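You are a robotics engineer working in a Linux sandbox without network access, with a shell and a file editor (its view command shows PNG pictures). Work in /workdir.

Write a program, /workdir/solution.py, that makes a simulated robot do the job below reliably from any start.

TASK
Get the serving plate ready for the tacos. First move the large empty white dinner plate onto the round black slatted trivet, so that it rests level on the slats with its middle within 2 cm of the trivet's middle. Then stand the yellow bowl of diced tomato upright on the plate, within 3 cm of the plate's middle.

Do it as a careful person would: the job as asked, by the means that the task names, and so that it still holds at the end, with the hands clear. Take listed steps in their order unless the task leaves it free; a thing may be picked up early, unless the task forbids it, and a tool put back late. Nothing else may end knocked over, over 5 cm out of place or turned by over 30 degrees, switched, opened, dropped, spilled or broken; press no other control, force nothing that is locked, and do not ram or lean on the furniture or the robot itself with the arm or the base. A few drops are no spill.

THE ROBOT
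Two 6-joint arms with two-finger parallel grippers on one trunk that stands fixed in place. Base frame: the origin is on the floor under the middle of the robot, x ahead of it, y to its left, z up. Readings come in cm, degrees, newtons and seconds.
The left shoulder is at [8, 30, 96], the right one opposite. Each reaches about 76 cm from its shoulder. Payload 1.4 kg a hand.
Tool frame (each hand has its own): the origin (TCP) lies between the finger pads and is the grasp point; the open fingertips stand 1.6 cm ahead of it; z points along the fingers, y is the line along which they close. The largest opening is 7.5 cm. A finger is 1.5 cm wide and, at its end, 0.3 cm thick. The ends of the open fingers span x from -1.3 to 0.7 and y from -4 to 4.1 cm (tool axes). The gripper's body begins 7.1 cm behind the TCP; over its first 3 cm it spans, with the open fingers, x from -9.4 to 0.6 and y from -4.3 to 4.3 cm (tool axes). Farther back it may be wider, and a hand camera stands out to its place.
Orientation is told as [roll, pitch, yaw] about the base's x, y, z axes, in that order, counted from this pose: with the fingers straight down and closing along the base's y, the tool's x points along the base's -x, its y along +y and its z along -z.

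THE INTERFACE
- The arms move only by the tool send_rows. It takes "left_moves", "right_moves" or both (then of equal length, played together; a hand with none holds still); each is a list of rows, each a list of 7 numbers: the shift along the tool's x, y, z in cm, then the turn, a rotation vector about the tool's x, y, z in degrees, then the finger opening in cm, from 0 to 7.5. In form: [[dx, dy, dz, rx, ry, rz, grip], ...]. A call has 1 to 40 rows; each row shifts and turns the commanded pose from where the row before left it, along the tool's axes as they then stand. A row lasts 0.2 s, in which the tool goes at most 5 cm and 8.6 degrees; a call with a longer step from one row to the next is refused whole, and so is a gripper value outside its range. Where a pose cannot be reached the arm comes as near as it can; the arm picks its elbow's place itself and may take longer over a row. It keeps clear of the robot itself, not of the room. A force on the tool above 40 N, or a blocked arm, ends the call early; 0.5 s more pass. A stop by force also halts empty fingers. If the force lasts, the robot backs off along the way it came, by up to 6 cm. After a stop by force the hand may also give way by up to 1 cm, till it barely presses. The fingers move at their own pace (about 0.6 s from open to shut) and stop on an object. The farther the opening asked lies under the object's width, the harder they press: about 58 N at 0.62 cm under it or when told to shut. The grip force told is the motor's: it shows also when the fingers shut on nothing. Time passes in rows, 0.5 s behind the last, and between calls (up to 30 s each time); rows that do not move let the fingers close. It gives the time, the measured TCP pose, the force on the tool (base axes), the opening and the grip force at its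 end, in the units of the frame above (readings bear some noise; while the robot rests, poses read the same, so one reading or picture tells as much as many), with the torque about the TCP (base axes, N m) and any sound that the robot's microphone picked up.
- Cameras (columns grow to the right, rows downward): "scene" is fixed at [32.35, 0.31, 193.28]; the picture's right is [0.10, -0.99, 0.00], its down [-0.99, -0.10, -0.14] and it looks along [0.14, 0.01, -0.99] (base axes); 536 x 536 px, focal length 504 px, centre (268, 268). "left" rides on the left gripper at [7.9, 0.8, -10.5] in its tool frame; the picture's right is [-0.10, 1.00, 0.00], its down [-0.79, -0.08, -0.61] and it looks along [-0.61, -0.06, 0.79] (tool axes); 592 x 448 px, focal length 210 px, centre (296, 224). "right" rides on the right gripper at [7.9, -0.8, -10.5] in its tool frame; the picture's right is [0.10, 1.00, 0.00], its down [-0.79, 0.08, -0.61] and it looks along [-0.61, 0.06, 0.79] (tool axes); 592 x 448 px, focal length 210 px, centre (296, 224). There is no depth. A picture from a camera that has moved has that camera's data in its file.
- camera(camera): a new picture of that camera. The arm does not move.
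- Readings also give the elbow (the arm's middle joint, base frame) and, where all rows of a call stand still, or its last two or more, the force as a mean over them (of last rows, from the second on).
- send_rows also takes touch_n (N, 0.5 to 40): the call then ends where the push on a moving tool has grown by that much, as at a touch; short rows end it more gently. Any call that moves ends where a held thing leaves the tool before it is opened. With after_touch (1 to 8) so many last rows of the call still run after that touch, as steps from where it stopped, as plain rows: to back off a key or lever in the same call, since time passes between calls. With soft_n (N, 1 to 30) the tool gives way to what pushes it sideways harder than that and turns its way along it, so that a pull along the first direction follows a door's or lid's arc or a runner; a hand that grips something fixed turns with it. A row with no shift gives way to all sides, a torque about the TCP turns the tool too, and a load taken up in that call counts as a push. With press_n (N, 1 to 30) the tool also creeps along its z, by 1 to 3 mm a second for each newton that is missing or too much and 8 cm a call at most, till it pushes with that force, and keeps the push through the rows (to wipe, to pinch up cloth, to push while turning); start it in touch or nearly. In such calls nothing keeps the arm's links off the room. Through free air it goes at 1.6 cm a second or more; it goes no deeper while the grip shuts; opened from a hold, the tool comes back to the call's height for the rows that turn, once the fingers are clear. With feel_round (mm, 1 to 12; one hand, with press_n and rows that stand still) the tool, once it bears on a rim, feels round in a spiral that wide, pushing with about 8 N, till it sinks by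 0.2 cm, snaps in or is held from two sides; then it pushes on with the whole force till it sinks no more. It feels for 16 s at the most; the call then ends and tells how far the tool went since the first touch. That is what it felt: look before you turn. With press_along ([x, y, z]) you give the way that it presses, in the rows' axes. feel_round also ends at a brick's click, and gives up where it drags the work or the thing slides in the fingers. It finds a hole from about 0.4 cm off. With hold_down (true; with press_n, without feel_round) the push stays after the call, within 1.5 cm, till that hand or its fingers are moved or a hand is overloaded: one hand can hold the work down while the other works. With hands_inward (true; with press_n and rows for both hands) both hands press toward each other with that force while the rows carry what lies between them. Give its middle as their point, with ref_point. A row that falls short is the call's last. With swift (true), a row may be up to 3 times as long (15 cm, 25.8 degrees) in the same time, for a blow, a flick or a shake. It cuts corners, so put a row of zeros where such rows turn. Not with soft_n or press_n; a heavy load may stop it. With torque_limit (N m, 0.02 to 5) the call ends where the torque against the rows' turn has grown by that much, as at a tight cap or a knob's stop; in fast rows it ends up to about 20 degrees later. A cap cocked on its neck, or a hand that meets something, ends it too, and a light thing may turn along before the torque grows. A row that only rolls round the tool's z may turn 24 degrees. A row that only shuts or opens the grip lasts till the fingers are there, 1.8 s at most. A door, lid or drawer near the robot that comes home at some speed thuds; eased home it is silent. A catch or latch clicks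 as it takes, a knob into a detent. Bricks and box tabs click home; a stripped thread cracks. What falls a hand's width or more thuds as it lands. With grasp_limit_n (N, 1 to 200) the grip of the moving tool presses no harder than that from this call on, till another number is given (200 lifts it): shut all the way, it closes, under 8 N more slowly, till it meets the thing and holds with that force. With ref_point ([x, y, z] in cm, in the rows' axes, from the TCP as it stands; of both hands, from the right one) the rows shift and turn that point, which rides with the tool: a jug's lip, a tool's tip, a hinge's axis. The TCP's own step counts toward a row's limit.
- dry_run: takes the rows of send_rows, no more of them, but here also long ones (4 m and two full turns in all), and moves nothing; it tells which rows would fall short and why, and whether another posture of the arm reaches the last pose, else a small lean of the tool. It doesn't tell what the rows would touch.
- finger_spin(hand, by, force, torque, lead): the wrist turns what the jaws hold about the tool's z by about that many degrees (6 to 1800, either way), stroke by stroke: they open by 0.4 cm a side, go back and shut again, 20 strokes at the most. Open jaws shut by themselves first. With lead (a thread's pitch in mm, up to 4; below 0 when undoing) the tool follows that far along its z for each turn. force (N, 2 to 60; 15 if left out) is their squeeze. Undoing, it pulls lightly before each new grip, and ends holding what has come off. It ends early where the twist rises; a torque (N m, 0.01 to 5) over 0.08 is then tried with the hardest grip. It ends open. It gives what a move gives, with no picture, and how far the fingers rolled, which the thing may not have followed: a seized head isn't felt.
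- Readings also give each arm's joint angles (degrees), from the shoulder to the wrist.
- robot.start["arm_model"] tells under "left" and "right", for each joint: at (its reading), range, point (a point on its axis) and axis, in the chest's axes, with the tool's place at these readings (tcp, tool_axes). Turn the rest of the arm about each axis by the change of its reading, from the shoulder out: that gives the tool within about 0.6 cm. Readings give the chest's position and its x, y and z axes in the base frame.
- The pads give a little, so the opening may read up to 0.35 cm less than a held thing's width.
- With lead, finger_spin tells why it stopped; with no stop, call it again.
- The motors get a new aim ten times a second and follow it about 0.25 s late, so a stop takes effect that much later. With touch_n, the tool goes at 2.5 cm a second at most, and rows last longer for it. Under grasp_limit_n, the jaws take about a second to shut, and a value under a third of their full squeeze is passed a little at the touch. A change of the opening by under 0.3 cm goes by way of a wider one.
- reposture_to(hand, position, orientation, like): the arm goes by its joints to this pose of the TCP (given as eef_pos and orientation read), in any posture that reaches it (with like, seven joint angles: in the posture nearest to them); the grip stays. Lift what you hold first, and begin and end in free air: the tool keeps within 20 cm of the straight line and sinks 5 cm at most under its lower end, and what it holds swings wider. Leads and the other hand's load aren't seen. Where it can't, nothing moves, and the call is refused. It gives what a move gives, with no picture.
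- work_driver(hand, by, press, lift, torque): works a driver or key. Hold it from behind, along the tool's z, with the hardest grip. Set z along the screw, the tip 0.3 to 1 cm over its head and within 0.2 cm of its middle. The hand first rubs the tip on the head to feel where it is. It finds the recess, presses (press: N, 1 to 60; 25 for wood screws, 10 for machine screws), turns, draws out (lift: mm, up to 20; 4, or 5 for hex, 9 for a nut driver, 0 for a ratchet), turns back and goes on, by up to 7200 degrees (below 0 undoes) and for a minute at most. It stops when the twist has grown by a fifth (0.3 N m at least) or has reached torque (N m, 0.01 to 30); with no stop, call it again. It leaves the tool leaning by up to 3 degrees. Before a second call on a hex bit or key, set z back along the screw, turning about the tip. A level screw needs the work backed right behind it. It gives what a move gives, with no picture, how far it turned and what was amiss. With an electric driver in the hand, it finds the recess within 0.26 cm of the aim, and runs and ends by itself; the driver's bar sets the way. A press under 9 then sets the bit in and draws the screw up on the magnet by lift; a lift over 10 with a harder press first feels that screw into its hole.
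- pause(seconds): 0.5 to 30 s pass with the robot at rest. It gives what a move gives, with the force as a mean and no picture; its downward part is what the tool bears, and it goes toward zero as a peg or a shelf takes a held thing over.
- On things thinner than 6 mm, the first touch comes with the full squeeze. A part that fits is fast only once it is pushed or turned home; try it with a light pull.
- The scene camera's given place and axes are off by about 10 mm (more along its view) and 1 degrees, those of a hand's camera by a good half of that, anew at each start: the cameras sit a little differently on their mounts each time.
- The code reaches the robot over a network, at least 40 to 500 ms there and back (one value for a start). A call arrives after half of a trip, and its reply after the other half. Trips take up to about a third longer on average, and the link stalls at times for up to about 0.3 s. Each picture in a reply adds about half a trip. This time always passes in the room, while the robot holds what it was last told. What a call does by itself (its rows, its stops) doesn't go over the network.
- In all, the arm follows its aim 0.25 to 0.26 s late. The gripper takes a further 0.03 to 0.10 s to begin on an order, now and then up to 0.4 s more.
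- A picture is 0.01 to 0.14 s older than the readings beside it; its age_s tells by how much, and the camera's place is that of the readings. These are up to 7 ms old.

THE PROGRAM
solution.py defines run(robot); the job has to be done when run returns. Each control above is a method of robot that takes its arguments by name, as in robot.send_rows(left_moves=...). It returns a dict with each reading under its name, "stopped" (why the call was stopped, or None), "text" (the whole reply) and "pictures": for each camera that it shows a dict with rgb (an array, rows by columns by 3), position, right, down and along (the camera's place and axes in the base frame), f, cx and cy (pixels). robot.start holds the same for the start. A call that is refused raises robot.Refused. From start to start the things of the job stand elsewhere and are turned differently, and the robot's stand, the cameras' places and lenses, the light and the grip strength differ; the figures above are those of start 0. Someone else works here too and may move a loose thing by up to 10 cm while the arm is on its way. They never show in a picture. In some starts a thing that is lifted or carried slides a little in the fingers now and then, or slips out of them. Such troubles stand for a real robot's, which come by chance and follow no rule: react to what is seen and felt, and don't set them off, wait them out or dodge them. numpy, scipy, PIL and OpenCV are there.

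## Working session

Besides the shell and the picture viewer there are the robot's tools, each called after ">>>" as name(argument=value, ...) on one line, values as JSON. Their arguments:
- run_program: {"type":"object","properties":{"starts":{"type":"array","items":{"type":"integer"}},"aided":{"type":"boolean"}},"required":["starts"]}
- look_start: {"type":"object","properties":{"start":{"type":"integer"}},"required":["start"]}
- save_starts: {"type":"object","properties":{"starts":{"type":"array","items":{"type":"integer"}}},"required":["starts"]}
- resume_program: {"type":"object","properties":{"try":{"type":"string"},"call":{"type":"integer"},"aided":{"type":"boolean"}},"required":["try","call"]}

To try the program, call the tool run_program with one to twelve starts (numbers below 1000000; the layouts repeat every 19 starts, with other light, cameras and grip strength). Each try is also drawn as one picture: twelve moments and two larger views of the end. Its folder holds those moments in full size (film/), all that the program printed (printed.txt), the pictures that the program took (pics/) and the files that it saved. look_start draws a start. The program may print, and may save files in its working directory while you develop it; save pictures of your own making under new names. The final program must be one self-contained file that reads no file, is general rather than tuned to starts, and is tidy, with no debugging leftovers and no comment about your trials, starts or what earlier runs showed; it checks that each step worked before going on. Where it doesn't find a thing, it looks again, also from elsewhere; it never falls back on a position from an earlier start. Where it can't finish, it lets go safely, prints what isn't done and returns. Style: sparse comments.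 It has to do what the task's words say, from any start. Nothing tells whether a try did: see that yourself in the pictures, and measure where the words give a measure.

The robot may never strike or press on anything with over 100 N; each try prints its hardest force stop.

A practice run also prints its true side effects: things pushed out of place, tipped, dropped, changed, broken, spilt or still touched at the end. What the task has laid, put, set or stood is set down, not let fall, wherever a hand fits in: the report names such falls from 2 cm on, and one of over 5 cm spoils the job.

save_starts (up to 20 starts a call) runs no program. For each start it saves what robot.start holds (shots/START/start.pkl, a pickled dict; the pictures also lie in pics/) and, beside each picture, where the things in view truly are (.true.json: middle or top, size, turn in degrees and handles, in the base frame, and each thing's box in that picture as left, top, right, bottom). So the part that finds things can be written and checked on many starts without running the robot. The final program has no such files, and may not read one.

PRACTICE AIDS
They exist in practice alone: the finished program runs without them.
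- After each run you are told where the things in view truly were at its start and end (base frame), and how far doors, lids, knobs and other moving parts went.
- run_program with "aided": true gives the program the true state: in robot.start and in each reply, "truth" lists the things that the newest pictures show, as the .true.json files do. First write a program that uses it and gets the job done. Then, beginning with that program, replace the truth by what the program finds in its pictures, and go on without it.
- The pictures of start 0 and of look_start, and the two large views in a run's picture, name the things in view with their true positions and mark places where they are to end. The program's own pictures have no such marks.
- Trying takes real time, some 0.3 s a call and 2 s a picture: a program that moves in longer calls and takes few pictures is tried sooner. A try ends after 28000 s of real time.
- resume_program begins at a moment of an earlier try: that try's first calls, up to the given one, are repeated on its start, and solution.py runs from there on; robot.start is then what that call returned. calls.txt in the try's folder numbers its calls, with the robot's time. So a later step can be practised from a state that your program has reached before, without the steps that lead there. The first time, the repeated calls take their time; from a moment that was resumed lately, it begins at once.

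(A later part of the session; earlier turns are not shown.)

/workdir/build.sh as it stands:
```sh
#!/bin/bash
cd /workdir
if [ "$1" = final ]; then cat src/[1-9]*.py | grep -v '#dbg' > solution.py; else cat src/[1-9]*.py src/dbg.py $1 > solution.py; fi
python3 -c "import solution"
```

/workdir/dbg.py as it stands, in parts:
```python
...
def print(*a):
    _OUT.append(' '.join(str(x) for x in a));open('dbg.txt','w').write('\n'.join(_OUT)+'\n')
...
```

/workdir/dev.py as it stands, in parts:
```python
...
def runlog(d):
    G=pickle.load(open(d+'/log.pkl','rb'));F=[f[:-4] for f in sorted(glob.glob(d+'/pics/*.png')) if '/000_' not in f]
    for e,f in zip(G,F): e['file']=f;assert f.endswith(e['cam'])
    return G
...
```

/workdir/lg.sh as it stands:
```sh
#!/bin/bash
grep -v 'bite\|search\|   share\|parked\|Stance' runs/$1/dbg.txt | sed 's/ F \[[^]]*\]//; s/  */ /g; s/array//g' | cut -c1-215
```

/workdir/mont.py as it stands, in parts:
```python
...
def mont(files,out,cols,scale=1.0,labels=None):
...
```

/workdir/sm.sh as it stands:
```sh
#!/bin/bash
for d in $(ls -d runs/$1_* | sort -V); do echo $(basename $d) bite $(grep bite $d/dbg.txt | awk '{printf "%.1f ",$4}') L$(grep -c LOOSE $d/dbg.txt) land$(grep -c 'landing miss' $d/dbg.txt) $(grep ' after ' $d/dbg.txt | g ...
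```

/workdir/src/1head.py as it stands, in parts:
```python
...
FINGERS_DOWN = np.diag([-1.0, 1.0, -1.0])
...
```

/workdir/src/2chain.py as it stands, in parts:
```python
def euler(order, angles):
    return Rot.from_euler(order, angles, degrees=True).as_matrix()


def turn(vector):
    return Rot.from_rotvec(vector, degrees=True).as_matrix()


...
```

```bash
cd /workdir && ./lg.sh 027_start51 | grep -v STOP | cut -c1-215 | sed -n 1,75p
```

```text
 11.8 p1 edge 0.79
 11.8 p1 survey (('T', [45.1, -3.1, 90.8], 0), ([ 0.11, 2.56, -0.05])) (('P', [50.0, -38.6, 91.2], 0), ([0.06, 2.13, 0. ])) (('B', [56.2, 15.2, 92.6], 0), ([ 0.25, 2.77, -0.07]))
 11.8 p1 route plate 0.00 right None
 15.8 p2 view0 [ 35.44 -28.27 100.96] lag [-0.05 0.39 0.04] p 31.9 w 3.5 share 0.71 d [-0.25 -2.2 0.16] tilt 4.3 err [-0.19 -0.08 0.16] ('P', [50.0, -38.6, 91.2], 0)
 18.1 p3 view1 [ 36.25 -30.38 97.69] lag [-0.14 0.15 -0.14] p 25.6 w 3.5 share 0.72 d [-0.09 -0.17 -0.1 ] tilt 0.4 err [-0.7 -0.72 -0.05] ('P', [50.0, -38.6, 91.2], 0)
 20.4 p4 view2 [ 36.42 -30.85 93.72] lag [-0.15 0.25 -0.29] p 23.6 w 3.5 share 0.70 d [-0.03 0.09 0.03] tilt 0.1 err [-0.72 -0.67 0.06] ('P', [50.0, -38.6, 91.2], 0)
 23.5 p5 view3 [ 40.43 -33.85 92.82] lag [0.21 0.38 0.14] p 22.1 w 3.5 share 0.60 d [0.17 0.05 0.04] tilt 0.1 err [-0.56 -0.62 0.1 ] ('P', [50.0, -38.6, 91.2], 0)
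 26.5 p5 shut [ 40.65 -33.69 92.27] lag [-0.01 0.38 0.31] p 19.3 w 0.49
 29.1 p6 inspect [ 40.37 -33.64 93.73] lag [0.22 0.19 3.27] p 8.6 w 0.53 share 0.52 moved [0.24 0.48 0.33] n [0.38 1.35] miss [-0.39 -0.14 -0.01] err [-0.47 -0.74 -0.01] ('P', [50.3, -38.6, 93.3], 2)
 31.1 p7 inspect [ 40.02 -34.18 95.74] lag [0.37 0.26 2.72] p 8.1 w 0.33 share 0.50 moved [-0.13 0.22 -0.54] n [ 0.64 -0.74] miss [ 0.2 0.25 -0.1 ] err [-1.06 -0.32 -0.02] ('P', [50.3, -39.5, 94.9], 1)
 35.0 p8 inspect [ 36.73 -23.15 94.96] lag [0.36 0.49 3.55] p 7.6 w 0.28 share 0.51 moved [ 0.29 -0.12 0.26] n [-0.39 1. ] miss [-0.36 0.59 0.35] err [-1.16 -0.65 0.13] ('P', [48.9, -24.0, 94.3], 2)
 35.0 p9 track 0.97 offset [-1.23 -2.95 0.08] togo [-3.76 21.15] [0.07 2.3 0.05] [ 0.11 2.56 -0.05] ('T', [45.1, -3.1, 90.8], 0)
 38.7 p10 inspect [ 34.41 -16.8 94.95] lag [0.47 0.79 3.5 ] p 8.6 w 0.28 share 0.51 moved [ 0.1 0.19 -0.02] n [0.3 1.09] miss [-0.03 0.57 0.58] err [-0.88 -0.69 0.11] ('P', [46.5, -15.2, 94.1], 2)
 38.7 p11 track 0.96 offset [-0.99 -3.06 0.08] togo [-1.42 12.31] [0.11 2.37 0.02] [ 0.09 2.58 -0.05] ('T', [45.1, -3.1, 90.8], 0)
 42.4 p12 inspect [33.58 -8. 95.04] lag [0.47 0.92 4.14] p 8.5 w 0.28 share 0.51 moved [-0.15 -0.14 -0.01] n [0.32 0.31] miss [0.19 0.8 0.47] err [-0.99 -0.93 0.31] ('P', [45.1, -3.7, 94.0], 2)
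 42.4 p13 track 0.97 offset [-1.09 -3.45 0.08] togo [0.04 0.7 ] [0.1 2.52 0.23] [ 0.14 2.62 -0.05] ('T', [45.1, -3.1, 90.8], 0)
 44.6 p14 inspect [33.62 -7.89 94.51] lag [0.44 0.87 4.19] p 9.0 w 0.28 share 0.48 moved [-0.08 -0.05 0.05] n [0.7 0.92] miss [0.11 0.66 0.64] err [-1.03 -1.06 0.34] ('P', [45.1, -3.5, 93.4], 2)
 48.1 p14 landed [33.72 -7.61 94.37] lag [-0. 0.31 -0.45] p 15.6 w 0.28
 48.1 p15 landing miss [ 0.04 0.31 -0. ] ('P', [45.1, -3.4, 93.0], 2) ('T', [45.1, -3.1, 90.8], 0)
 53.7 p16 after [28.59 -9.22 98.27] lag [-0.1 0.54 0.65] p 24.8 w 3.48 share 0.83 [ 0.74 -0.03 0.22] tilt 0.9 ('P', [45.1, -3.4, 92.8], 0) ('T', [45.1, -3.1, 90.8], 0) ('B', [56.2, 15.2, 92.6], 0)
 59.0 p17 survey (('T', [45.1, -3.1, 90.8], 0), ([ 0.14, 2.62, -0.05])) (('P', [45.1, -3.4, 92.8], 0), ([ 0.09, 2.53, -0.1 ])) (('B', [56.2, 15.2, 92.6], 0), ([ 0.25, 2.77, -0.07]))
 59.0 p17 route bowl 1.54 left None
 63.8 p18 view0 [ 47.79 20.36 105.18] lag [-0.09 -0.3 -0.13] p 70.7 w 3.2 share 0.63 d [ 1.22 -3.45 0.4 ] tilt 4.2 err [ 1.48 -0.67 0.32] ('B', [56.2, 15.2, 92.6], 0)
 66.3 p19 view1 [ 51.33 17.18 101.88] lag [-0.13 -0.18 -0.13] p 70.6 w 3.2 share 0.83 d [-1.5 0.32 0.53] tilt 5.1 err [0.52 0.09 1.16] ('B', [56.2, 15.2, 92.6], 0)
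 68.8 p19 settle [-0.08 -0.09 0.7 ]
 69.7 p20 view2 [50.18 17.09 98.74] lag [-0.12 -0.12 0.79] p 71.7 w 3.2 share 0.78 d [-0.32 -0.18 0.03] tilt 5.7 err [ 0.2 -0.08 1.19] ('B', [56.2, 15.2, 92.6], 0)
 72.9 p21 view3 [51.53 16.66 95.21] lag [-0.07 -0.05 -0.27] p 70.3 w 3.2 share 0.79 d [-0.34 -0.16 -0.3 ] tilt 5.9 err [-0.14 -0.24 0.89] ('B', [56.2, 15.2, 92.6], 0)
 76.4 p21 shut [51.36 16.55 94.5 ] lag [-0.23 -0.1 0.12] p 70.3 w 0.6
 78.8 p22 inspect [51.48 16.73 97.26] lag [ 0.91 -0.1 1.33] p 70.7 w 0.6 share 0.69 moved [-0.55 -0.61 0.62] n [-5.37 0.7 ] miss [ 0.06 0.73 -0.77] err [-0.03 0.07 0.94] ('B', [56.0, 14.6, 95.3], 2)
 83.0 p24 inspect [ 52.04 17.32 101.3 ] lag [0.56 0.01 0.82] p 75.1 w 0.6 share 0.69 moved [ 0.02 -0.03 -0.02] n [-1.06 -0.02] miss [-0.25 0.1 -0.49] err [0.26 0.03 0.78] ('B', [56.4, 15.2, 99.1], 5)
 87.9 p25 inspect [ 41.36 -0.17 101.01] lag [ 0.56 -0.37 1.1 ] p 75.5 w 0.59 share 0.68 moved [ 0.02 -0.03 -0.02] n [-0.39 0.07] miss [-0.1 0.02 -0.15] err [ 0.06 -0.6 0.94] ('B', [44.8, -3.3, 98.6], 6)
 87.9 p25 plate share 0.34 [ 1.03 -0.13 0.43] [-4.15 1.28] [ 0.73 -0.62 1.3 ] [ 0.06 -0.6 0.94]
 90.6 p26 inspect [ 42.19 -0.41 100. ] lag [ 0.77 -0.26 0.63] p 74.9 w 0.6 share 0.69 moved [-0.02 0.01 -0.01] n [-0.81 0.31] miss [ 0.09 0.13 -0.69] err [ 0.17 -0.42 0.97] ('B', [45.5, -3.7, 97.6], 5)
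 90.6 p26 plate share 0.37 [ 0.1 0.24 -0.1 ] [-4.13 1.39] [ 0.83 -0.38 1.2 ] [ 0.17 -0.42 0.97]
 92.9 p27 inspect [42.39 -0.15 98.36] lag [ 0.71 -0.32 1.38] p 75.8 w 0.6 share 0.58 moved [-0.1 0.19 0.38] n [ 2.67 -0.84] miss [ 0.39 -0.17 -0.25] err [ 0.18 -0.28 1.42] ('B', [45.6, -3.4, 95.8], 6)
 95.8 p27 landed [42.89 -0.44 96.82] lag [-0.27 0.18 -0.31] p 72.0 w 0.59
 99.9 p28 after [ 40.96 1.03 102.53] lag [-0.04 -0.15 0.93] p 73.9 w 3.21 share 0.62 [-0.17 -0.21 0. ] tilt 6.1 ('P', [45.1, -3.4, 92.8], 0) ('T', [45.1, -3.1, 90.8], 0) ('B', [46.5, -3.6, 94.7], 0)
104.0 p29 survey (('T', [45.1, -3.1, 90.8], 0), ([ 0.14, 2.62, -0.05])) (('P', [45.1, -3.4, 92.8], 0), ([ 0.09, 2.53, -0.1 ])) (('B', [46.5, -3.6, 94.7], 0), ([ 0.02, 2.56, -0.02]))
104.0 p30 aside [58.4 18.8]
118.3 p31 view0 [ 39.58 4.83 107.36] lag [-0.2 -0.4 -0.16] p 70.2 w 3.21 share 0.82 d [ 0.82 -2.78 1.61] tilt 5.7 err [ 0.84 -0.23 1.58] ('B', [46.5, -3.6, 94.7], 0)
120.5 p32 view1 [ 42.55 2.53 104.87] lag [-0.04 -0.38 -0.56] p 69.6 w 3.21 share 0.83 d [-0.02 0.01 -0.15] tilt 6.2 err [ 0.81 -0.22 1.44] ('B', [46.5, -3.6, 94.7], 0)
122.4 p32 settle [-0.18 -0.4 -0.73]
123.5 p33 view2 [ 43.29 1.73 101.3 ] lag [-0.28 -0.44 -0.58] p 69.8 w 3.21 share 0.77 d [-0.53 -0.18 -0.19] tilt 5.9 err [ 0.28 -0.4 1.25] ('B', [46.5, -3.6, 94.7], 0)
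125.8 p33 settle [-0.28 -0.39 -0.62]
126.9 p34 view3 [43.97 0.33 97.32] lag [-0.36 -0.41 -0.71] p 69.7 w 3.21 share 0.72 d [-0.39 -0.16 -0.38] tilt 6.1 err [-0.11 -0.56 0.87] ('B', [46.5, -3.6, 94.7], 0)
130.4 p34 shut [43.82 0.32 96.96] lag [-0.38 -0.27 -0.3 ] p 70.1 w 0.67
133.6 p35 inspect [ 44.48 0.71 101.55] lag [ 0.33 -0.79 0.94] p 69.8 w 0.67 share 0.70 moved [-0.66 -0.17 0.43] n [-4.84 3.25] miss [-0.19 0.17 -1.12] err [ 0.01 -0.18 1.01] ('B', [46.9, -3.5, 99.4], 2)
139.6 p36 inspect [ 54.67 17.13 101.67] lag [-0.56 0.16 0.55] p 71.2 w 0.65 share 0.68 moved [ 0.13 -0.05 -0.08] n [-4.09 -1.44] miss [-1.67 0.1 -1.04] err [0.08 0.06 1.04] ('B', [59.5, 15.4, 99.3], 1)
143.8 p36 landed [53.84 17.47 95.15] lag [-0.55 -0.13 -0.5 ] p 73.5 w 0.65
152.3 p37 survey (('T', [45.1, -3.1, 90.8], 0), ([ 0.14, 2.62, -0.05])) (('P', [45.1, -3.4, 92.8], 0), ([ 0.09, 2.54, -0.1 ])) (('B', [58.7, 15.8, 92.6], 0), ([ 0.25, 2.76, -0.07]))
152.3 p37 route plate 0.00 right None
157.3 p38 view0 [ 28.68 -4.98 103.28] lag [ 0.06 -0.18 -0.78] p 31.8 w 3.48 share 0.69 d [-0.49 -3.35 0.33] tilt 0.6 err [-0.41 -0.81 0.23] ('P', [45.1, -3.4, 92.8], 0)
159.0 p39 view1 [28.96 -7.09 99.87] lag [ 0.11 -0.41 -0.45] p 26.5 w 3.48 share 0.69 d [ 0.16 -0.19 -0.06] tilt 0.2 err [-0.2 -1.08 0.26] ('P', [45.1, -3.4, 92.8], 0)
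160.9 p39 settle [ 0.05 -0.43 -0.74]
162.1 p40 view2 [29.53 -7.77 95.39] lag [ 0.05 -0.22 -0.68] p 23.9 w 3.48 share 0.70 d [-0.05 0.1 -0.1 ] tilt 0.1 err [-0.24 -1. 0.2 ] ('P', [45.1, -3.4, 92.8], 0)
164.6 p41 view3 [34.46 -6.65 95.04] lag [ 0.22 0.17 -0.35] p 22.4 w 3.49 share 0.61 d [0.06 0.25 0.03] tilt 0.2 err [-0.18 -0.75 0.22] ('P', [45.1, -3.4, 92.8], 0)
167.9 p41 shut [34.62 -6.29 95.07] lag [-0.09 0.01 -0.78] p 18.1 w 0.3
170.7 p42 inspect [34.07 -6.22 95.68] lag [0.44 0.06 3.48] p 9.4 w 0.3 share 0.48 moved [-0.16 0.27 0.14] n [0.4 1.71] miss [ 0.25 -0.4 0.09] err [-0.52 -0.87 0.29] ('P', [45.3, -2.8, 94.6], 3)
173.9 p43 inspect [ 35.58 -16.16 95.64] lag [0.44 0.13 3.3 ] p 9.1 w 0.3 share 0.50 moved [-0.28 -0.03 0.03] n [0.64 0.6 ] miss [0.29 0.03 0.04] err [-0.81 -1.07 0.24] ('P', [47.1, -14.6, 94.7], 1)
173.9 p44 track 0.96 offset [-0.88 -3.42 0.29] togo [-1.93 11.77] [ 0.07 2.34 -0.04] [ 0.14 2.62 -0.05] ('T', [45.1, -3.1, 90.8], 0)
178.0 p45 inspect [34.59 -7.31 95.87] lag [0.54 0.52 3.54] p 8.6 w 0.25 share 0.50 moved [ 0.07 0.23 -0.04] n [ 0.39 -0.15] miss [ 0.04 0.02 -0.26] err [-1.11 -1.03 0.44] ('P', [46.1, -3.2, 94.8], 1)
178.0 p46 track 0.97 offset [-1.26 -3.52 0.29] togo [-0.99 0.21] [0.15 2.49 0.16] [ 0.16 2.6 -0.05] ('T', [45.1, -3.1, 90.8], 0)
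180.5 p47 inspect [34.27 -7.07 95.51] lag [0.37 0.25 3.36] p 8.8 w 0.25 share 0.46 moved [-0.11 0.01 -0.07] n [0.56 0.4 ] miss [ 0.08 -0.09 -0.19] err [-1.26 -1.02 0.37] ('P', [45.8, -2.9, 94.4], 1)
184.0 p47 landed [34.25 -7.12 94.85] lag [ 0.08 -0.03 -0.7 ] p 16.6 w 0.24
184.0 p48 landing miss [ 0.12 -0.07 -0. ] ('P', [45.7, -3.1, 93.2], 3) ('T', [45.1, -3.1, 90.8], 0)
189.7 p49 after [29.11 -8.56 99.27] lag [-0.01 0.08 -0.12] p 24.7 w 3.54 share 0.78 [ 0.98 -0.11 0.02] tilt 0.2 ('P', [45.7, -3.1, 92.8], 0) ('T', [45.1, -3.1, 90.8], 0) ('B', [58.7, 15.8, 92.6], 0)
194.8 p50 survey (('T', [45.1, -3.1, 90.8], 0), ([ 0.16, 2.6 , -0.05])) (('P', [45.7, -3.1, 92.8], 0), ([ 0.07, 2.49, -0.1 ])) (('B', [58.7, 15.8, 92.6], 0), ([ 0.25, 2.76, -0.07]))
194.8 p50 route bowl 1.54 left None
200.1 p51 view0 [ 50.32 20.8 105.45] lag [-0.17 -0.34 -0.4 ] p 70.2 w 3.22 share 0.81 d [ 0.53 -2.32 1.47] tilt 5.3 err [0.78 0.44 1.39] ('B', [58.7, 15.8, 92.6], 0)
202.1 p52 view1 [ 52. 18.05 102.58] lag [-0.09 -0.19 -0.63] p 69.9 w 3.22 share 0.79 d [-0.27 -0.27 -0.06] tilt 5.9 err [0.51 0.17 1.33] ('B', [58.7, 15.8, 92.6], 0)
204.0 p52 settle [-0.27 -0.13 -0.59]
204.9 p52 settle [-0.05 -0.17 0.6 ]
205.9 p53 view2 [52.49 17.58 98.63] lag [-0.22 -0.31 0.45] p 71.1 w 3.22 share 0.77 d [-0.36 -0.29 -0.15] tilt 5.9 err [ 0.15 -0.12 1.18] ('B', [58.7, 15.8, 92.6], 0)
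208.3 p53 settle [-0.1 -0.18 -0.75]
209.5 p54 view3 [53.99 17.04 95.01] lag [-0.19 -0.15 -0.69] p 70.0 w 3.22 share 0.80 d [-0.3 -0.12 -0.28] tilt 5.7 err [-0.15 -0.24 0.9 ] ('B', [58.7, 15.8, 92.6], 0)
```

```bash
cd /workdir && ./lg.sh 027_start51 | grep -v 'view[012]\|settle' | awk '$1>209' | cut -c1-190 | head -60; grep STOP runs/027_start51/dbg.txt | head -2 | cut -c1-400
```

```text
209.5 p54 view3 [53.99 17.04 95.01] lag [-0.19 -0.15 -0.69] p 70.0 w 3.22 share 0.80 d [-0.3 -0.12 -0.28] tilt 5.7 err [-0.15 -0.24 0.9 ] ('B', [58.7, 15.8, 92.6], 0)
213.1 p54 shut [53.83 17.13 94.75] lag [-0.26 -0.23 -0.11] p 70.4 w 0.69
215.5 p55 inspect [54.19 17.57 97.76] lag [ 0.65 -0.29 0.9 ] p 70.1 w 0.65 share 0.71 moved [-0.26 -0.5 0.13] n [-4.42 -2.75] miss [-0.39 0.05 -0.82] err [ 0.01 -0.01 1. ] ('B', [59.0, 15.8,
218.3 p56 inspect [53.16 16.21 96.86] lag [ 0.42 -0.44 1.76] p 73.5 w 0.66 share 0.70 moved [ 0.02 -0.02 -0.01] n [-0.46 -0.2 ] miss [-0.49 -0.27 0.4 ] err [ 0.17 -0.24 1. ] ('B', [57.9, 14.
222.0 p58 inspect [ 53.03 16.2 101.77] lag [ 0.4 -0.36 0.75] p 72.4 w 0.66 share 0.71 moved [-0.02 -0.03 0.03] n [-1.56 0.1 ] miss [-0.43 -0.21 -0.75] err [ 0.21 -0.17 0.94] ('B', [57.7, 14.
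226.0 p59 inspect [ 43.22 0.11 101.64] lag [ 0.17 -0.57 0.82] p 72.8 w 0.66 share 0.70 moved [ 0.05 0.05 -0.08] n [-1.14 0.43] miss [-0.65 -0.23 -0.51] err [ 0.12 -0.54 1. ] ('B', [47.0, -2.
226.0 p59 plate share 0.39 [ 0.94 -0.14 0.16] [-6.01 0.45] [ 0.61 -0.65 1.03] [ 0.12 -0.54 1. ]
228.5 p60 inspect [ 43.86 -0.15 100.18] lag [ 0.46 -0.53 0.61] p 72.6 w 0.66 share 0.71 moved [ 0.02 -0.02 0.02] n [-1.36 0.62] miss [-0.37 -0.06 -0.87] err [ 0.26 -0.33 0.98] ('B', [47.5, -
228.5 p60 plate share 0.39 [ 0.06 0.18 -0.06] [-5.65 0.9 ] [ 0.67 -0.46 0.97] [ 0.26 -0.33 0.98]
230.6 p61 inspect [43.85 0.02 98.41] lag [ 0.53 -0.51 1.5 ] p 73.8 w 0.66 share 0.61 moved [-0.16 0.25 0.55] n [2.94 0.1 ] miss [ 0.24 -0.32 -0.42] err [ 0.09 -0.14 1.55] ('B', [47.5, -3.1, 
233.4 p61 landed [44.58 -0.38 97.1 ] lag [-0.67 0.09 -0.68] p 70.2 w 0.65
237.9 p62 after [ 42.64 1.21 102.91] lag [-0.33 -0.22 0.46] p 72.0 w 3.21 share 0.64 [-0.01 -0.17 0.12] tilt 6.2 ('P', [45.7, -3.2, 92.8], 0) ('T', [45.1, -3.1, 90.8], 0) ('B', [48.7, -3.3, 
242.1 p63 survey (('T', [45.1, -3.1, 90.8], 0), ([ 0.16, 2.6 , -0.05])) (('P', [45.7, -3.2, 92.8], 0), ([ 0.07, 2.6 , -0.1 ])) (('B', [48.7, -3.3, 94.7], 0), ([ 0.03, 2.56, -0.02]))
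242.1 p64 aside [60.8 16.4]
261.2 p68 view3 [44.75 -0.5 96.74] lag [-0.14 0.08 -0.13] p 65.8 w 3.21 share 0.69 d [-0.37 0.08 -0.25] tilt 6.0 err [-0.25 -0.3 1.11] ('B', [48.7, -3.3, 94.7], 0)
264.6 p68 shut [44.66 -0.41 96.67] lag [-0.25 -0.01 0.23] p 65.8 w 0.69
267.6 p69 inspect [ 44.96 -0.23 101.33] lag [ 0.63 -0.46 1.05] p 64.8 w 0.69 share 0.69 moved [-0.75 -0.47 0.53] n [-7.23 5.37] miss [ 0.31 0.63 -1.26] err [-0.11 -0.11 1.05] ('B', [48.4, -3
271.5 p69 STOP [ 56.3 12.89 101.63] lag [0.03 2.67 0.57] p 66.8 w 0.65 ['left hand out of reach, approached as far as the arm can: row 13 (row 13: joint 4 at its end (1 is at the shoulder); 
272.9 p69 STOP [ 56.62 13.65 101.67] lag [-0.29 1.91 0.53] p 66.6 w 0.65 ['left hand out of reach, approached as far as the arm can: row 1 (row 1: joint 4 at its end (1 is at the shoulder); 
272.9 p69 SETBACK a pose was out of reach
276.6 p69 landed [56.4 12.41 94.83] lag [ 0.67 1.15 -0.22] p 72.1 w 0.64
281.6 p69 STOP [ 55.75 12.43 100.91] lag [-0.65 1.68 0.65] p 68.5 w 3.22 ['left hand out of reach, approached as far as the arm can: row 7 (row 7: joint 4 at its end (1 is at the shoulder); 
286.9 p70 survey (('T', [45.1, -3.1, 90.8], 0), ([ 0.16, 2.6 , -0.05])) (('P', [45.7, -3.2, 92.8], 0), ([ 0.07, 2.6 , -0.1 ])) (('B', [60.9, 10.7, 92.6], 0), ([ 0.24, 2.68, -0.07]))
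286.9 p70 route plate 0.00 right None
298.9 p74 view3 [34.89 -6.3 94.93] lag [ 0.34 0.15 -0.31] p 22.1 w 3.54 share 0.61 d [0.02 0.19 0.1 ] tilt 0.1 err [-0.25 -0.71 0.22] ('P', [45.7, -3.2, 92.8], 0)
302.0 p74 shut [35.04 -6.03 95.04] lag [ 0.02 0.02 -0.74] p 17.9 w 0.29
304.7 p75 inspect [34.56 -6.15 95.65] lag [0.41 0.14 3.6 ] p 9.3 w 0.29 share 0.46 moved [-0.18 0.3 0.11] n [0.61 0.64] miss [ 0.25 -0.4 0.15] err [-0.54 -0.89 0.35] ('P', [45.8, -2.7, 94.5]
308.0 p76 inspect [ 35.48 -16.17 95.81] lag [0.51 0.06 3.15] p 8.7 w 0.29 share 0.46 moved [-0.04 0.11 0.11] n [0.08 0.35] miss [ 0.1 -0.15 -0.24] err [-0.68 -0.84 0.14] ('P', [47.1, -14.7, 
308.0 p77 track 0.96 offset [-0.72 -3.29 0.3 ] togo [-1.88 11.75] [ 0.04 2.45 -0.16] [ 0.16 2.6 -0.05] ('T', [45.1, -3.1, 90.8], 0)
311.8 p78 inspect [34.43 -7.62 95.67] lag [0.65 0.7 3.75] p 8.6 w 0.29 share 0.48 moved [-0.21 -0. -0.04] n [ 0.15 -0.09] miss [ 0.4 0.46 -0.08] err [-0.76 -0.87 0.38] ('P', [45.5, -3.7, 94.
311.8 p79 track 0.96 offset [-0.88 -3.34 0.3 ] togo [-0.41 0.72] [0.13 2.47 0.08] [ 0.12 2.59 -0.05] ('T', [45.1, -3.1, 90.8], 0)
314.0 p80 inspect [34.39 -7.28 95.24] lag [0.69 0.62 3.74] p 8.9 w 0.29 share 0.46 moved [-0.13 -0.08 -0.02] n [0.44 0.55] miss [0.4 0.44 0.03] err [-0.94 -0.87 0.37] ('P', [45.5, -3.4, 94.2
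317.5 p80 landed [34.63 -7.02 94.72] lag [ 0.15 0.13 -0.6 ] p 16.6 w 0.28
317.5 p81 landing miss [ 0.17 0.05 -0. ] ('P', [45.6, -3.2, 93.2], 3) ('T', [45.1, -3.1, 90.8], 0)
323.1 p82 after [29.42 -8.29 99.25] lag [ 0.13 0.07 -0.13] p 24.9 w 3.46 share 0.73 [ 0.53 -0.26 0.02] tilt 0.2 ('P', [45.6, -3.3, 92.8], 0) ('T', [45.1, -3.1, 90.8], 0) ('B', [60.9, 10.7, 9
329.3 p83 survey (('T', [45.1, -3.1, 90.8], 0), ([ 0.12, 2.59, -0.05])) (('P', [45.6, -3.3, 92.8], 0), ([ 0.07, 2.58, -0.1 ])) (('B', [60.9, 10.7, 92.6], 0), ([ 0.24, 2.68, -0.07]))
329.3 p83 route bowl 1.84 left None
342.1 p87 view3 [56.35 12.26 95.37] lag [ 0.02 -0.01 -0.86] p 65.2 w 3.22 share 0.82 d [-0.32 -0.03 -0.31] tilt 5.9 err [-0.12 -0.15 1.03] ('B', [60.9, 10.7, 92.6], 0)
345.5 p87 shut [56.05 12.38 94.44] lag [-0.12 -0.11 0.31] p 66.1 w 0.67
347.8 p88 inspect [56.23 12.58 97.04] lag [ 0.85 -0.16 1.55] p 65.6 w 0.67 share 0.68 moved [-0.67 -0.7 0.61] n [-7.66 2.48] miss [ 0.3 0.82 -0.89] err [-0.17 0.13 1.07] ('B', [60.6, 10.1, 9
351.7 p90 inspect [ 58.14 12.71 101.3 ] lag [-0.65 0.5 0.67] p 64.3 w 0.67 share 0.67 moved [-0.07 0.04 -0.24] n [-8.16 2.55] miss [-1.56 0.62 -1.11] err [0.14 0.03 1.39] ('B', [62.1, 10.4, 
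356.5 p91 inspect [ 43.4 -0. 100.64] lag [ 0.43 -0.33 1.64] p 73.0 w 0.62 share 0.68 moved [ 0.15 -0.08 0.15] n [-2.51 -1.33] miss [-0.61 0.01 0.17] err [-0. -0.68 1.06] ('B', [46.9, -3.0, 9
356.5 p91 plate share 0.41 [ 0.79 -0.3 0.09] [-5.94 0.83] [ 0.5 -0.55 1.09] [-0. -0.68 1.06]
359.2 p92 inspect [ 43.68 -0.33 100.1 ] lag [ 0.76 -0.29 0.25] p 72.8 w 0.62 share 0.68 moved [-0.01 0.07 -0.02] n [-1.25 0.4 ] miss [-0. 0.07 -1.17] err [ 0.2 -0.29 0.94] ('B', [47.0, -3.6,
359.2 p92 plate share 0.33 [0.36 0.2 0.2 ] [-2.85 1.82] [ 0.87 -0.35 1.29] [ 0.2 -0.29 0.94]
361.4 p93 inspect [44.17 -0.12 99.41] lag [ 0.66 -0.39 0.36] p 72.9 w 0.62 share 0.68 moved [ 0.03 -0.02 0.02] n [-1.14 0.4 ] miss [-0.15 0.08 -1.1 ] err [ 0.21 -0.4 1.06] ('B', [47.5, -3.3,
363.9 p93 landed [43.97 -0.1 97.27] lag [ 0.14 0.04 -0.26] p 74.0 w 0.62
367.8 p94 after [ 42.88 1.1 104.31] lag [-0.24 0.27 -0.35] p 72.4 w 3.18 share 0.66 [ 0.14 0.04 -0.25] tilt 6.1 ('P', [45.6, -3.3, 92.8], 0) ('T', [45.1, -3.1, 90.8], 0) ('B', [47.4, -3.4, 9
372.1 p95 survey (('T', [45.1, -3.1, 90.8], 0), ([ 0.12, 2.59, -0.05])) (('P', [45.6, -3.3, 92.8], 0), ([ 0.08, 2.59, -0.1 ])) (('B', [47.4, -3.4, 94.7], 0), ([ 0.02, 2.55, -0.02]))
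372.1 p96 aside [58.4 18.8]
391.4 p100 view3 [44.91 0.69 97.24] lag [-0.14 -0.28 -0.66] p 69.9 w 3.18 share 0.65 d [-0.56 -0.22 -0.29] tilt 6.1 err [-0.15 -0.43 0.97] ('B', [47.4, -3.4, 94.7], 0)
394.9 p100 shut [44.66 0.59 96.78] lag [-0.41 -0.24 0.01] p 70.4 w 0.67
398.0 p101 inspect [ 45.08 0.97 101.55] lag [ 0.59 -0.71 1.05] p 70.2 w 0.64 share 0.69 moved [-0.7 -0.25 0.47] n [-6.18 1.6 ] miss [ 0. 0.17 -1.04] err [ 0.02 -0.27 1.02] ('B', [47.5, -3.2,
402.1 p101 STOP [ 49.43 8.46 101.53] lag [4.64 8.98 0.71] p 73.1 w 0.0 ["left joints allow a turn about the tool's z of: [20.0, -10.0]", 'stopped in row 14 (left hand): the held thing left t
402.1 p101 SETBACK stopped in row 14 (left hand): the held thing left the tool; the commanded pose is now the measured one
405.2 p101 STOP [ 49.45 8.55 104. ] lag [-1.52 1.3 4.48] p 70.9 w 3.2 ['left hand out of reach, approached as far as the arm can: row 3 (row 3: joint 4 at its end (1 is at the shoulder); sho
406.2 p101 STOP [ 49.22 8.72 103.83] lag [-1.29 1.13 4.65] p 71.6 w 3.2 ['left hand out of reach, approached as far as the arm can: row 1 (row 1: joint 4 at its end (1 is at the shoulder); s
408.3 p101 STOP [ 49.12 8.67 103.97] lag [-2.18 2.1 8.66] p 71.4 w 3.2 ['left hand out of reach, approached as far as the arm can: row 1 (row 1: joint 4 at its end (1 is at the shoulder); sh
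409.3 p101 STOP [ 49.15 8.82 104.21] lag [-2.21 1.95 8.42] p 71.2 w 3.2 ['left hand out of reach, approached as far as the arm can: row 1 (row 1: joint 4 at its end (1 is at the shoulder); s
411.4 p101 STOP [ 48.86 8.95 104.87] lag [-2.42 2.28 9.84] p 70.6 w 3.2 ['left hand out of reach, approached as far as the arm can: row 1 (row 1: joint 4 at its end (1 is at the shoulder); s
271.5 p69 STOP [ 56.3   12.89 101.63] lag [0.03 2.67 0.57] p 66.8 F [-8.1, 3.5, -8.2] w 0.65 ['left hand out of reach, approached as far as the arm can: row 13 (row 13: joint 4 at its end (1 is at the shoulder); short by 0.8 cm and 1.0 degrees)', "left joints allow a turn about the tool's z of: [30.0, 0.0]"]
272.9 p69 STOP [ 56.62  13.65 101.67] lag [-0.29  1.91  0.53] p 66.6 F [-9.9, 3.0, -8.6] w 0.65 ['left hand out of reach, approached as far as the arm can: row 1 (row 1: joint 4 at its end (1 is at the shoulder); short by 0.8 cm and 1.0 degrees)', "left joints allow a turn about the tool's z of: [30.0, 0.0]"]
```

```bash
cd /workdir && cat mont.py; ls runs/027_start19/pics | sed -n 25,45p; cat dev.py
```

```text
import sys,cv2,numpy as np
def mont(files,out,cols,scale=1.0,labels=None):
    ims=[cv2.imread(f) if isinstance(f,str) else f for f in files]
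    h=max(i.shape[0] for i in ims);w=max(i.shape[1] for i in ims)
    rows=(len(ims)+cols-1)//cols
    M=np.zeros((rows*h,cols*w,3),np.uint8)
    for k,i in enumerate(ims):
        r,c=divmod(k,cols)
        i=i.copy()
        if labels: cv2.putText(i,str(labels[k]),(5,i.shape[0]-8),0,0.8,(0,255,255),2)
        M[r*h:r*h+i.shape[0],c*w:c*w+i.shape[1]]=i
    if scale!=1: M=cv2.resize(M,None,fx=scale,fy=scale,interpolation=cv2.INTER_AREA if scale<1 else cv2.INTER_CUBIC)
    cv2.imwrite(out,M)
if __name__=='__main__':
    mont(sys.argv[4:],sys.argv[1],int(sys.argv[2]),float(sys.argv[3]),[f.split('/')[-1][:-4] for f in sys.argv[4:]])
028_right.json
028_right.png
029_scene.json
029_scene.png
031_right.json
031_right.png
032_scene.json
032_scene.png
034_right.json
034_right.png
036_scene.json
036_scene.png
040_right.json
040_right.png
043_scene.json
043_scene.png
045_left.json
045_left.png
048_left.json
048_left.png
051_left.json
import json,cv2,numpy as np,pickle
from mont import mont
np.set_printoptions(precision=2,suppress=True,linewidth=200)
def load(f):
    d=json.load(open(f+'.json'));d={k:(np.array(v) if isinstance(v,list) else v) for k,v in d.items()}
    d['rgb']=cv2.imread(f+'.png')[:,:,::-1].copy();return d
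def proj(p,X):
    D=(np.asarray(X)-p['position'])@np.array([p['right'],p['down'],p['along']]).T
    return D[...,:2]/D[...,2:]*p['f']+[p['cx'],p['cy']]
def circ(c,r,n=120):
    a=np.linspace(0,2*np.pi,n,endpoint=False);return np.array(c)+r*np.c_[np.cos(a),np.sin(a),0*a]
def dots(im,uv,col=(0,0,255),s=1):
    for u in uv:
        if np.all(np.abs(u)<3000): cv2.circle(im,(int(round(u[0]*s)),int(round(u[1]*s))),1,col,-1)
import glob
def runlog(d):
    G=pickle.load(open(d+'/log.pkl','rb'));F=[f[:-4] for f in sorted(glob.glob(d+'/pics/*.png')) if '/000_' not in f]
    for e,f in zip(G,F): e['file']=f;assert f.endswith(e['cam'])
    return G
def pic_of(e,S):
    p=load(e['file'])
    if 'pose' in e:
        p.update(e['pose']);return S.hide(p,*[e['tcp']+q@e['axes'].T for q in S.gripper_parts(e['width'])])
    return S.hide(p)
```

```bash
cd /workdir && ./sm.sh 027; python3 - <<'E'
from dev import *
G=runlog('runs/027_start19')
mont([G[i]['file']+'.png' for i in (34,35,36,37,38)]+[runlog('runs/027_start51')[17]['file']+'.png'],'a.png',3,0.8,['p35','p36','p37','p38','p39','51 p18'])
E
```

```text
027_start19 bite 3.7 3.5 3.4 3.4 3.3 3.2 2.2 2.1 2.6 3.1 3.0 L0 land1 tilt 0.6 true 0 0 0
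027_start20 bite 3.8 3.8 3.6 3.5 3.3 3.3 3.1 2.9 1.6 1.6 1.6 1.6 1.8 L1 land1 tilt 0.8 tilt 1.1 true 0 0 0
027_start25 bite 4.0 4.1 4.1 4.1 4.2 4.2 2.4 2.3 2.2 1.8 1.8 1.7 L0 land1 tilt 1.0 tilt 0.8 true 0 0 0
027_start43 bite 4.0 3.9 3.6 3.8 3.9 3.6 2.3 2.1 2.1 2.1 2.1 L0 land1 tilt 0.7 tilt 0.6 true 0 0 0
027_start44 bite 3.8 3.9 4.2 4.3 4.4 4.3 2.3 2.3 2.2 2.3 2.3 2.3 L0 land1 tilt 0.9 tilt 0.8 true 0 0 0
027_start45 bite 4.1 4.2 4.2 4.3 4.3 4.4 2.4 2.3 2.3 2.2 2.2 2.2 L0 land1 tilt 0.6 tilt 0.6 true 0 0 0
027_start46 bite 3.8 3.6 3.8 4.0 3.8 2.1 2.0 2.0 2.0 2.0 2.0 2.0 L0 land1 tilt 0.4 tilt 0.5 true 0 0 0
027_start47 bite 4.0 4.1 4.2 4.2 4.0 4.0 2.4 2.3 2.2 2.3 2.7 L0 land1 tilt 0.6 tilt 0.6 true 0 0 0
027_start48 bite 3.8 3.8 3.8 3.9 3.8 3.9 2.5 2.5 2.5 2.5 2.5 L0 land1 tilt 0.6 tilt 0.9 true 0 0 0
027_start49 bite 3.8 3.6 3.7 3.7 3.8 3.8 2.3 2.2 2.3 2.2 2.2 2.3 L0 land1 tilt 0.3 tilt 0.2 true 0 0 0
027_start50 bite 3.8 3.8 3.8 4.1 4.0 3.7 2.3 2.2 2.2 2.1 2.0 1.9 L0 land1 tilt 1.0 tilt 0.8 true 0 0 0
027_start51 bite 4.0 4.2 3.9 3.8 4.0 4.1 2.8 2.7 2.7 2.8 3.4 2.6 2.6 4.0 4.3 4.2 4.3 2.5 2.4 2.5 2.4 2.4 3.2 2.9 4.1 4.1 4.3 4.5 3.0 2.9 2.9 2.9 2.9 2.7 2.7 L0 land3 tilt 0.9 tilt 6.1 tilt 0.2 tilt 6.2 tilt 0.2 tilt 6.1 true 0 0 30
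```

View /workdir/a.png

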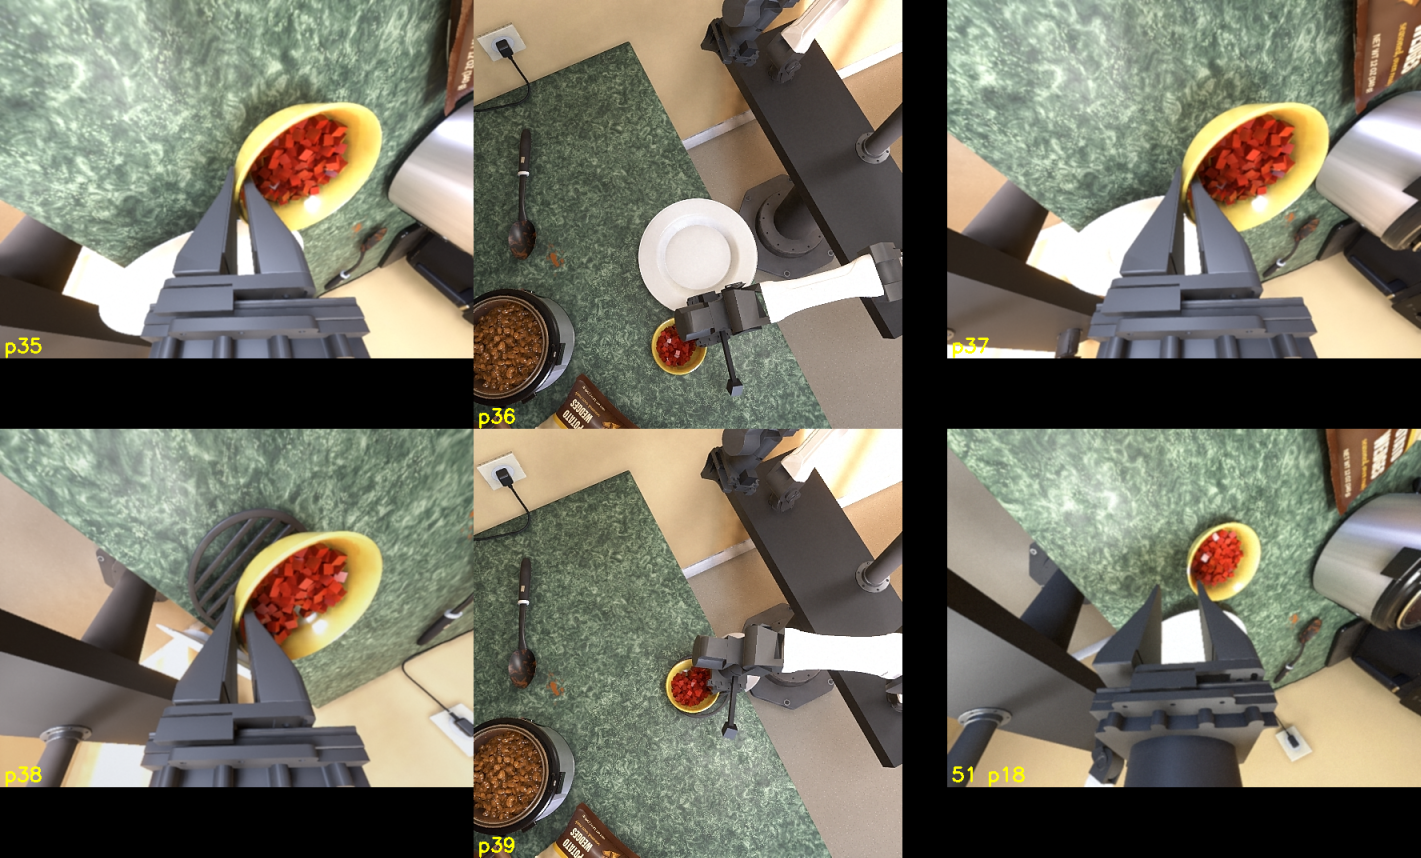

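```bash
cd /workdir && awk '$2>143 && $2<156' runs/027_start19/calls.txt; grep -n 'carry' runs/027_start19/dbg.txt | tail -2; cat > t1.py <<'E'
def run(robot):
    def show(r):
        T={x['name']:x for x in r.get('truth',[])}
        print(r['clock'],r['left_eef_pos'],r['left_orientation'],r['left_grip_width'],r['left_finger_force'],r['left_ft_force'],r['stopped'],[(T[n]['centre'],T[n]['tilt']) for n in ('tomato bowl','dinner plate') if n in T]);return r
    r=show(robot.pause(seconds=0.5))
    R=euler("xyz",r["left_orientation"])@FINGERS_DOWN
    d=R.T@np.array([47.46-58.26,10.14-24.86,100.1-100.79])/12
    for i in range(6):
        show(robot.send_rows(left_moves=[[*map(float,d),0,0,0,0]]*2))
        robot.camera(camera='scene')
E
./build.sh t1.py
```

```text
101 143.4 s send_rows
102 145.7 s send_rows
103 145.9 s camera
104 146.5 s camera
105 149.5 s send_rows
106 149.7 s camera
107 153.4 s send_rows
108 153.6 s camera
109 154.4 s camera
67: 72.8 p22 carry [62.51 25.   91.22] Stance(cost=0.0, azimuth=-4.9412994427365975, pitch=71)
126:149.5 p37 carry [51.07  7.31 95.25] Stance(cost=np.float64(1.541898089619684), azimuth=-26.777255798927573, pitch=71)
```

```bash
cd /workdir && cat > t1.py <<'E'
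def run(robot):
    def show(r,p):
        T={x['name']:x for x in p.get('truth',[])}
        print(r['clock'],r['left_eef_pos'],r['left_orientation'],r['left_grip_width'],r['left_finger_force'],r['left_ft_force'],r['stopped'],[(T[n]['centre'],T[n]['tilt']) for n in ('tomato bowl','dinner plate') if n in T]);return r
    r=show(robot.pause(seconds=0.5),robot.camera(camera='scene'))
    R=euler("xyz",r["left_orientation"])@FINGERS_DOWN
    D=np.array([47.46-58.26,10.14-24.86,100.1-100.79])/12
    for i in range(6):
        rows=[]
        for j in range(2):
            w=R.T@np.array([0,0,-20/12])
            rows.append([*map(float,R.T@D),*map(float,w),0]);R=R@turn(w)
        show(robot.send_rows(left_moves=rows),robot.camera(camera='scene'))
E
./build.sh t1.py
```

```text
(no output)
```

>>> resume_program(try="027_start19", call=106, aided=true)

```text
start 19: the program ran to its end; ended at 159 s after 14 calls; force stops 1, the hardest at 40 N; side effects: tomato bowl is still touched; picture: runs/028_start19/film.png
truly, at the start (base frame, cm): dinner plate middle [52.1, -25.7, 91.2], turned 10.0 degrees; trivet middle [49.3, 6.3, 90.8], turned -169.0 degrees; tomato bowl middle [64.2, 26.3, 92.6], turned 43.0 degrees; packet drawer middle [59.6, -33.9, 74.2], slid to 0.0 (shut 0.0, open 34.0); utensil drawer middle [59.6, 50.6, 74.2], slid to 0.0 (shut 0.0, open 34.0); linen drawer middle [59.6, 8.4, 74.2], slid to 0.0 (shut 0.0, open 34.0)
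truly, at the end (base frame, cm): dinner plate middle [49.7, 6.3, 92.8], turned 38.0 degrees; trivet middle [49.3, 6.3, 90.8], turned -169.0 degrees; tomato bowl middle [50.9, 7.1, 96.3], turned 1.0 degrees; linen drawer middle [59.6, 8.4, 74.2], slid to 0.0 (shut 0.0, open 34.0); lid release button middle [83.5, 13.0, 102.8], slid to -0.0 (shut 0.0, open 0.4); cook button middle [86.0, -2.1, 96.3], slid to -0.0 (shut 0.0, open 0.2)
truly, parts that move: packet drawer slides from 0 (shut) to 340 (open) mm: 0 at the start, 0 to 0 on the way, 0 at the end; utensil drawer slides from 0 (shut) to 340 (open) mm: 0 at the start, 0 to 0 on the way, 0 at the end; linen drawer slides from 0 (shut) to 340 (open) mm: 0 at the start, 0 to 0 on the way, 0 at the end; lid release button slides from 0 (shut) to 4 (open) mm: -0 at the start, -0 to -0 on the way, -0 at the end; cook button slides from 0 (shut) to 2 (open) mm: -0 at the start, -0 to -0 on the way, -0 at the end
150.9 [57.29, 25.14, 99.5] [14.1, -3.1, -95.5] 0.65 50.6 [2.4, -2.3, 0.9] None [([62.3, 22.9, 98.5], 1), ([49.7, 6.3, 92.8], 0)]
152.3 [55.74, 22.99, 98.21] [12.9, -3.3, -98.5] 0.65 50.7 [6.9, -1.2, -0.6] None [([59.7, 20.9, 95.2], 4), ([49.7, 6.3, 92.8], 0)]
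153.7 [53.75, 20.57, 98.04] [12.2, -3.3, -101.9] 0.62 48.6 [11.4, -2.0, 1.7] None [([58.7, 18.1, 96.8], 3), ([49.7, 6.3, 92.8], 0)]
155.0 [51.92, 18.07, 97.93] [12.1, -3.3, -105.5] 0.62 47.8 [7.4, -2.2, 0.7] None [([56.8, 15.4, 96.7], 7), ([49.7, 6.3, 92.8], 0)]
156.3 [50.03, 15.62, 97.81] [12.2, -3.3, -108.9] 0.62 47.6 [-1.9, 1.4, -4.5] None [([54.8, 12.6, 96.6], 6), ([49.7, 6.3, 92.8], 0)]
157.7 [48.27, 13.32, 97.59] [12.0, -3.2, -112.2] 0.62 47.1 [5.5, -3.4, -0.3] None [([52.9, 9.9, 96.4], 7), ([49.7, 6.3, 92.8], 0)]
159.0 [46.44, 10.82, 97.49] [12.0, -3.2, -115.6] 0.62 47.9 [4.4, -1.3, -1.6] None [([50.9, 7.1, 96.3], 7), ([49.7, 6.3, 92.8], 0)]
```

```bash
cd /workdir && python3 - <<'E'
from dev import *
for r in ['027_start19','027_start43','027_start20','027_start25','025_start43','027_start51']:
    G=runlog('runs/'+r)
    print(r,' '.join('p%d:%.0f/%.2f'%(i+1,e['read']['left_finger_force'],e['read']['left_grip_width']) for i,e in enumerate(G) if e['read']['left_grip_width']<1.5))
E
cat runs/028_start19/calls.txt | tail -16
```

```text
027_start19 p22:27/0.59 p23:30/0.47 p24:30/0.47 p35:51/0.65 p36:51/0.65 p37:51/0.65 p38:50/0.65 p39:50/0.65
027_start43 p22:37/0.68 p23:37/0.68 p24:33/0.60 p25:33/0.60 p26:34/0.60 p27:33/0.60
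027_start20 p24:26/0.49 p25:26/0.49 p26:28/0.53 p27:28/0.53 p28:28/0.53 p29:27/0.53
027_start25 p23:32/0.67 p24:29/0.61 p25:29/0.61 p26:29/0.64 p27:27/0.38 p28:27/0.41 p29:28/0.41
025_start43 p22:38/0.65 p23:38/0.65 p24:38/0.65 p25:31/0.53 p26:32/0.55 p27:32/0.55
027_start51 p22:30/0.60 p23:30/0.60 p24:30/0.60 p25:30/0.59 p26:30/0.60 p27:31/0.60 p35:39/0.67 p36:38/0.65 p55:25/0.65 p56:25/0.66 p57:25/0.66 p58:26/0.66 p59:25/0.66 p60:25/0.66 p61:26/0.66 p69:40/0.69 p88:35/0.67 p89:35/0.67 p90:34/0.67 p91:32/0.62 p92:32/0.62 p93:32/0.62 p101:43/0.64 p111:39/0.63
105 149.5 s send_rows
106 149.7 s camera
107 150.9 s pause
108 151.1 s camera
109 152.3 s send_rows
110 152.5 s camera
111 153.7 s send_rows
112 153.8 s camera
113 155.0 s send_rows
114 155.2 s camera
115 156.3 s send_rows
116 156.5 s camera
117 157.7 s send_rows
118 157.9 s camera
119 159.0 s send_rows
120 159.2 s camera
```

```bash
cd /workdir && cat > t1.py <<'E'
N=15
def run(robot):
    def show(r,p):
        T={x['name']:x for x in p.get('truth',[])}
        print(r['clock'],r['left_eef_pos'],r['left_orientation'],r['left_grip_width'],r['left_finger_force'],r['left_ft_force'],r['stopped'],[(T[n]['centre'],T[n]['tilt']) for n in ('tomato bowl','dinner plate') if n in T]);return r
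    R=euler("xyz",[14.1,-3.1,-95.5])@FINGERS_DOWN
    D=np.array([47.46-58.26,10.14-24.86,100.1-100.79])/15
    rows=[]
    for j in range(15):
        w=R.T@np.array([0,0,-20/15])
        rows.append([*map(float,R.T@D),*map(float,w),0]);R=R@turn(w)
    r=show(robot.send_rows(left_moves=rows[:N]),robot.camera(camera='scene'))
    for i in range(3): show(r,robot.camera(camera='scene'))
E
./build.sh t1.py; python3 - <<'E'
from dev import *
G=runlog('runs/027_start19')
for i in (36,37,38): print(G[i]['read']['text'][-500:], G[i]['truth']['dinner plate']['centre'])
E
```

```text
111.68]
right_eef_pos: [26.21, -34.91, 104.0]
right_orientation: [-29.2, 1.3, 80.7]
right_ft_force: [-0.3, 0.7, 0.3]
right_wrist_torque: [0.01, -0.02, 0.02]
right_grip_width: 3.5
right_finger_force: 0.1
right_joint angles: [4.7, -38.2, 0.0, 123.1, 66.9, 97.9, -78.3]
right_elbow: [-8.31, -31.21, 116.72]
left joints allow a turn about the tool's z of: [30.0, 0.0]
chest position: [0.01, 0.02, 96.01]
chest axes: [[1.0, 0.0, 0.0], [0.0, 1.0, 0.0], [0.0, 0.0, 1.0]]
stops so far: 1, the hardest at 40 N [49.7, 6.3, 92.8]
.8]
right_eef_pos: [26.21, -34.91, 104.0]
right_orientation: [-29.2, 1.3, 80.7]
right_ft_force: [-0.1, -0.2, 0.4]
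right_wrist_torque: [-0.02, -0.02, 0.0]
right_grip_width: 3.5
right_finger_force: 0.1
right_joint angles: [4.7, -38.2, 0.0, 123.1, 66.9, 97.9, -78.3]
right_elbow: [-8.31, -31.21, 116.72]
left joints allow a turn about the tool's z of: [30.0, -210.0]
chest position: [0.01, 0.02, 96.01]
chest axes: [[1.0, 0.0, 0.0], [0.0, 1.0, 0.0], [0.0, 0.0, 1.0]]
stops so far: 1, the hardest at 40 N [35.2, -5.9, 85.3]
.8]
right_eef_pos: [26.21, -34.91, 104.0]
right_orientation: [-29.2, 1.3, 80.7]
right_ft_force: [-0.1, -0.2, 0.4]
right_wrist_torque: [-0.02, -0.02, 0.0]
right_grip_width: 3.5
right_finger_force: 0.1
right_joint angles: [4.7, -38.2, 0.0, 123.1, 66.9, 97.9, -78.3]
right_elbow: [-8.31, -31.21, 116.72]
left joints allow a turn about the tool's z of: [30.0, -210.0]
chest position: [0.01, 0.02, 96.01]
chest axes: [[1.0, 0.0, 0.0], [0.0, 1.0, 0.0], [0.0, 0.0, 1.0]]
stops so far: 1, the hardest at 40 N [24.6, -6.6, 8.2]
```

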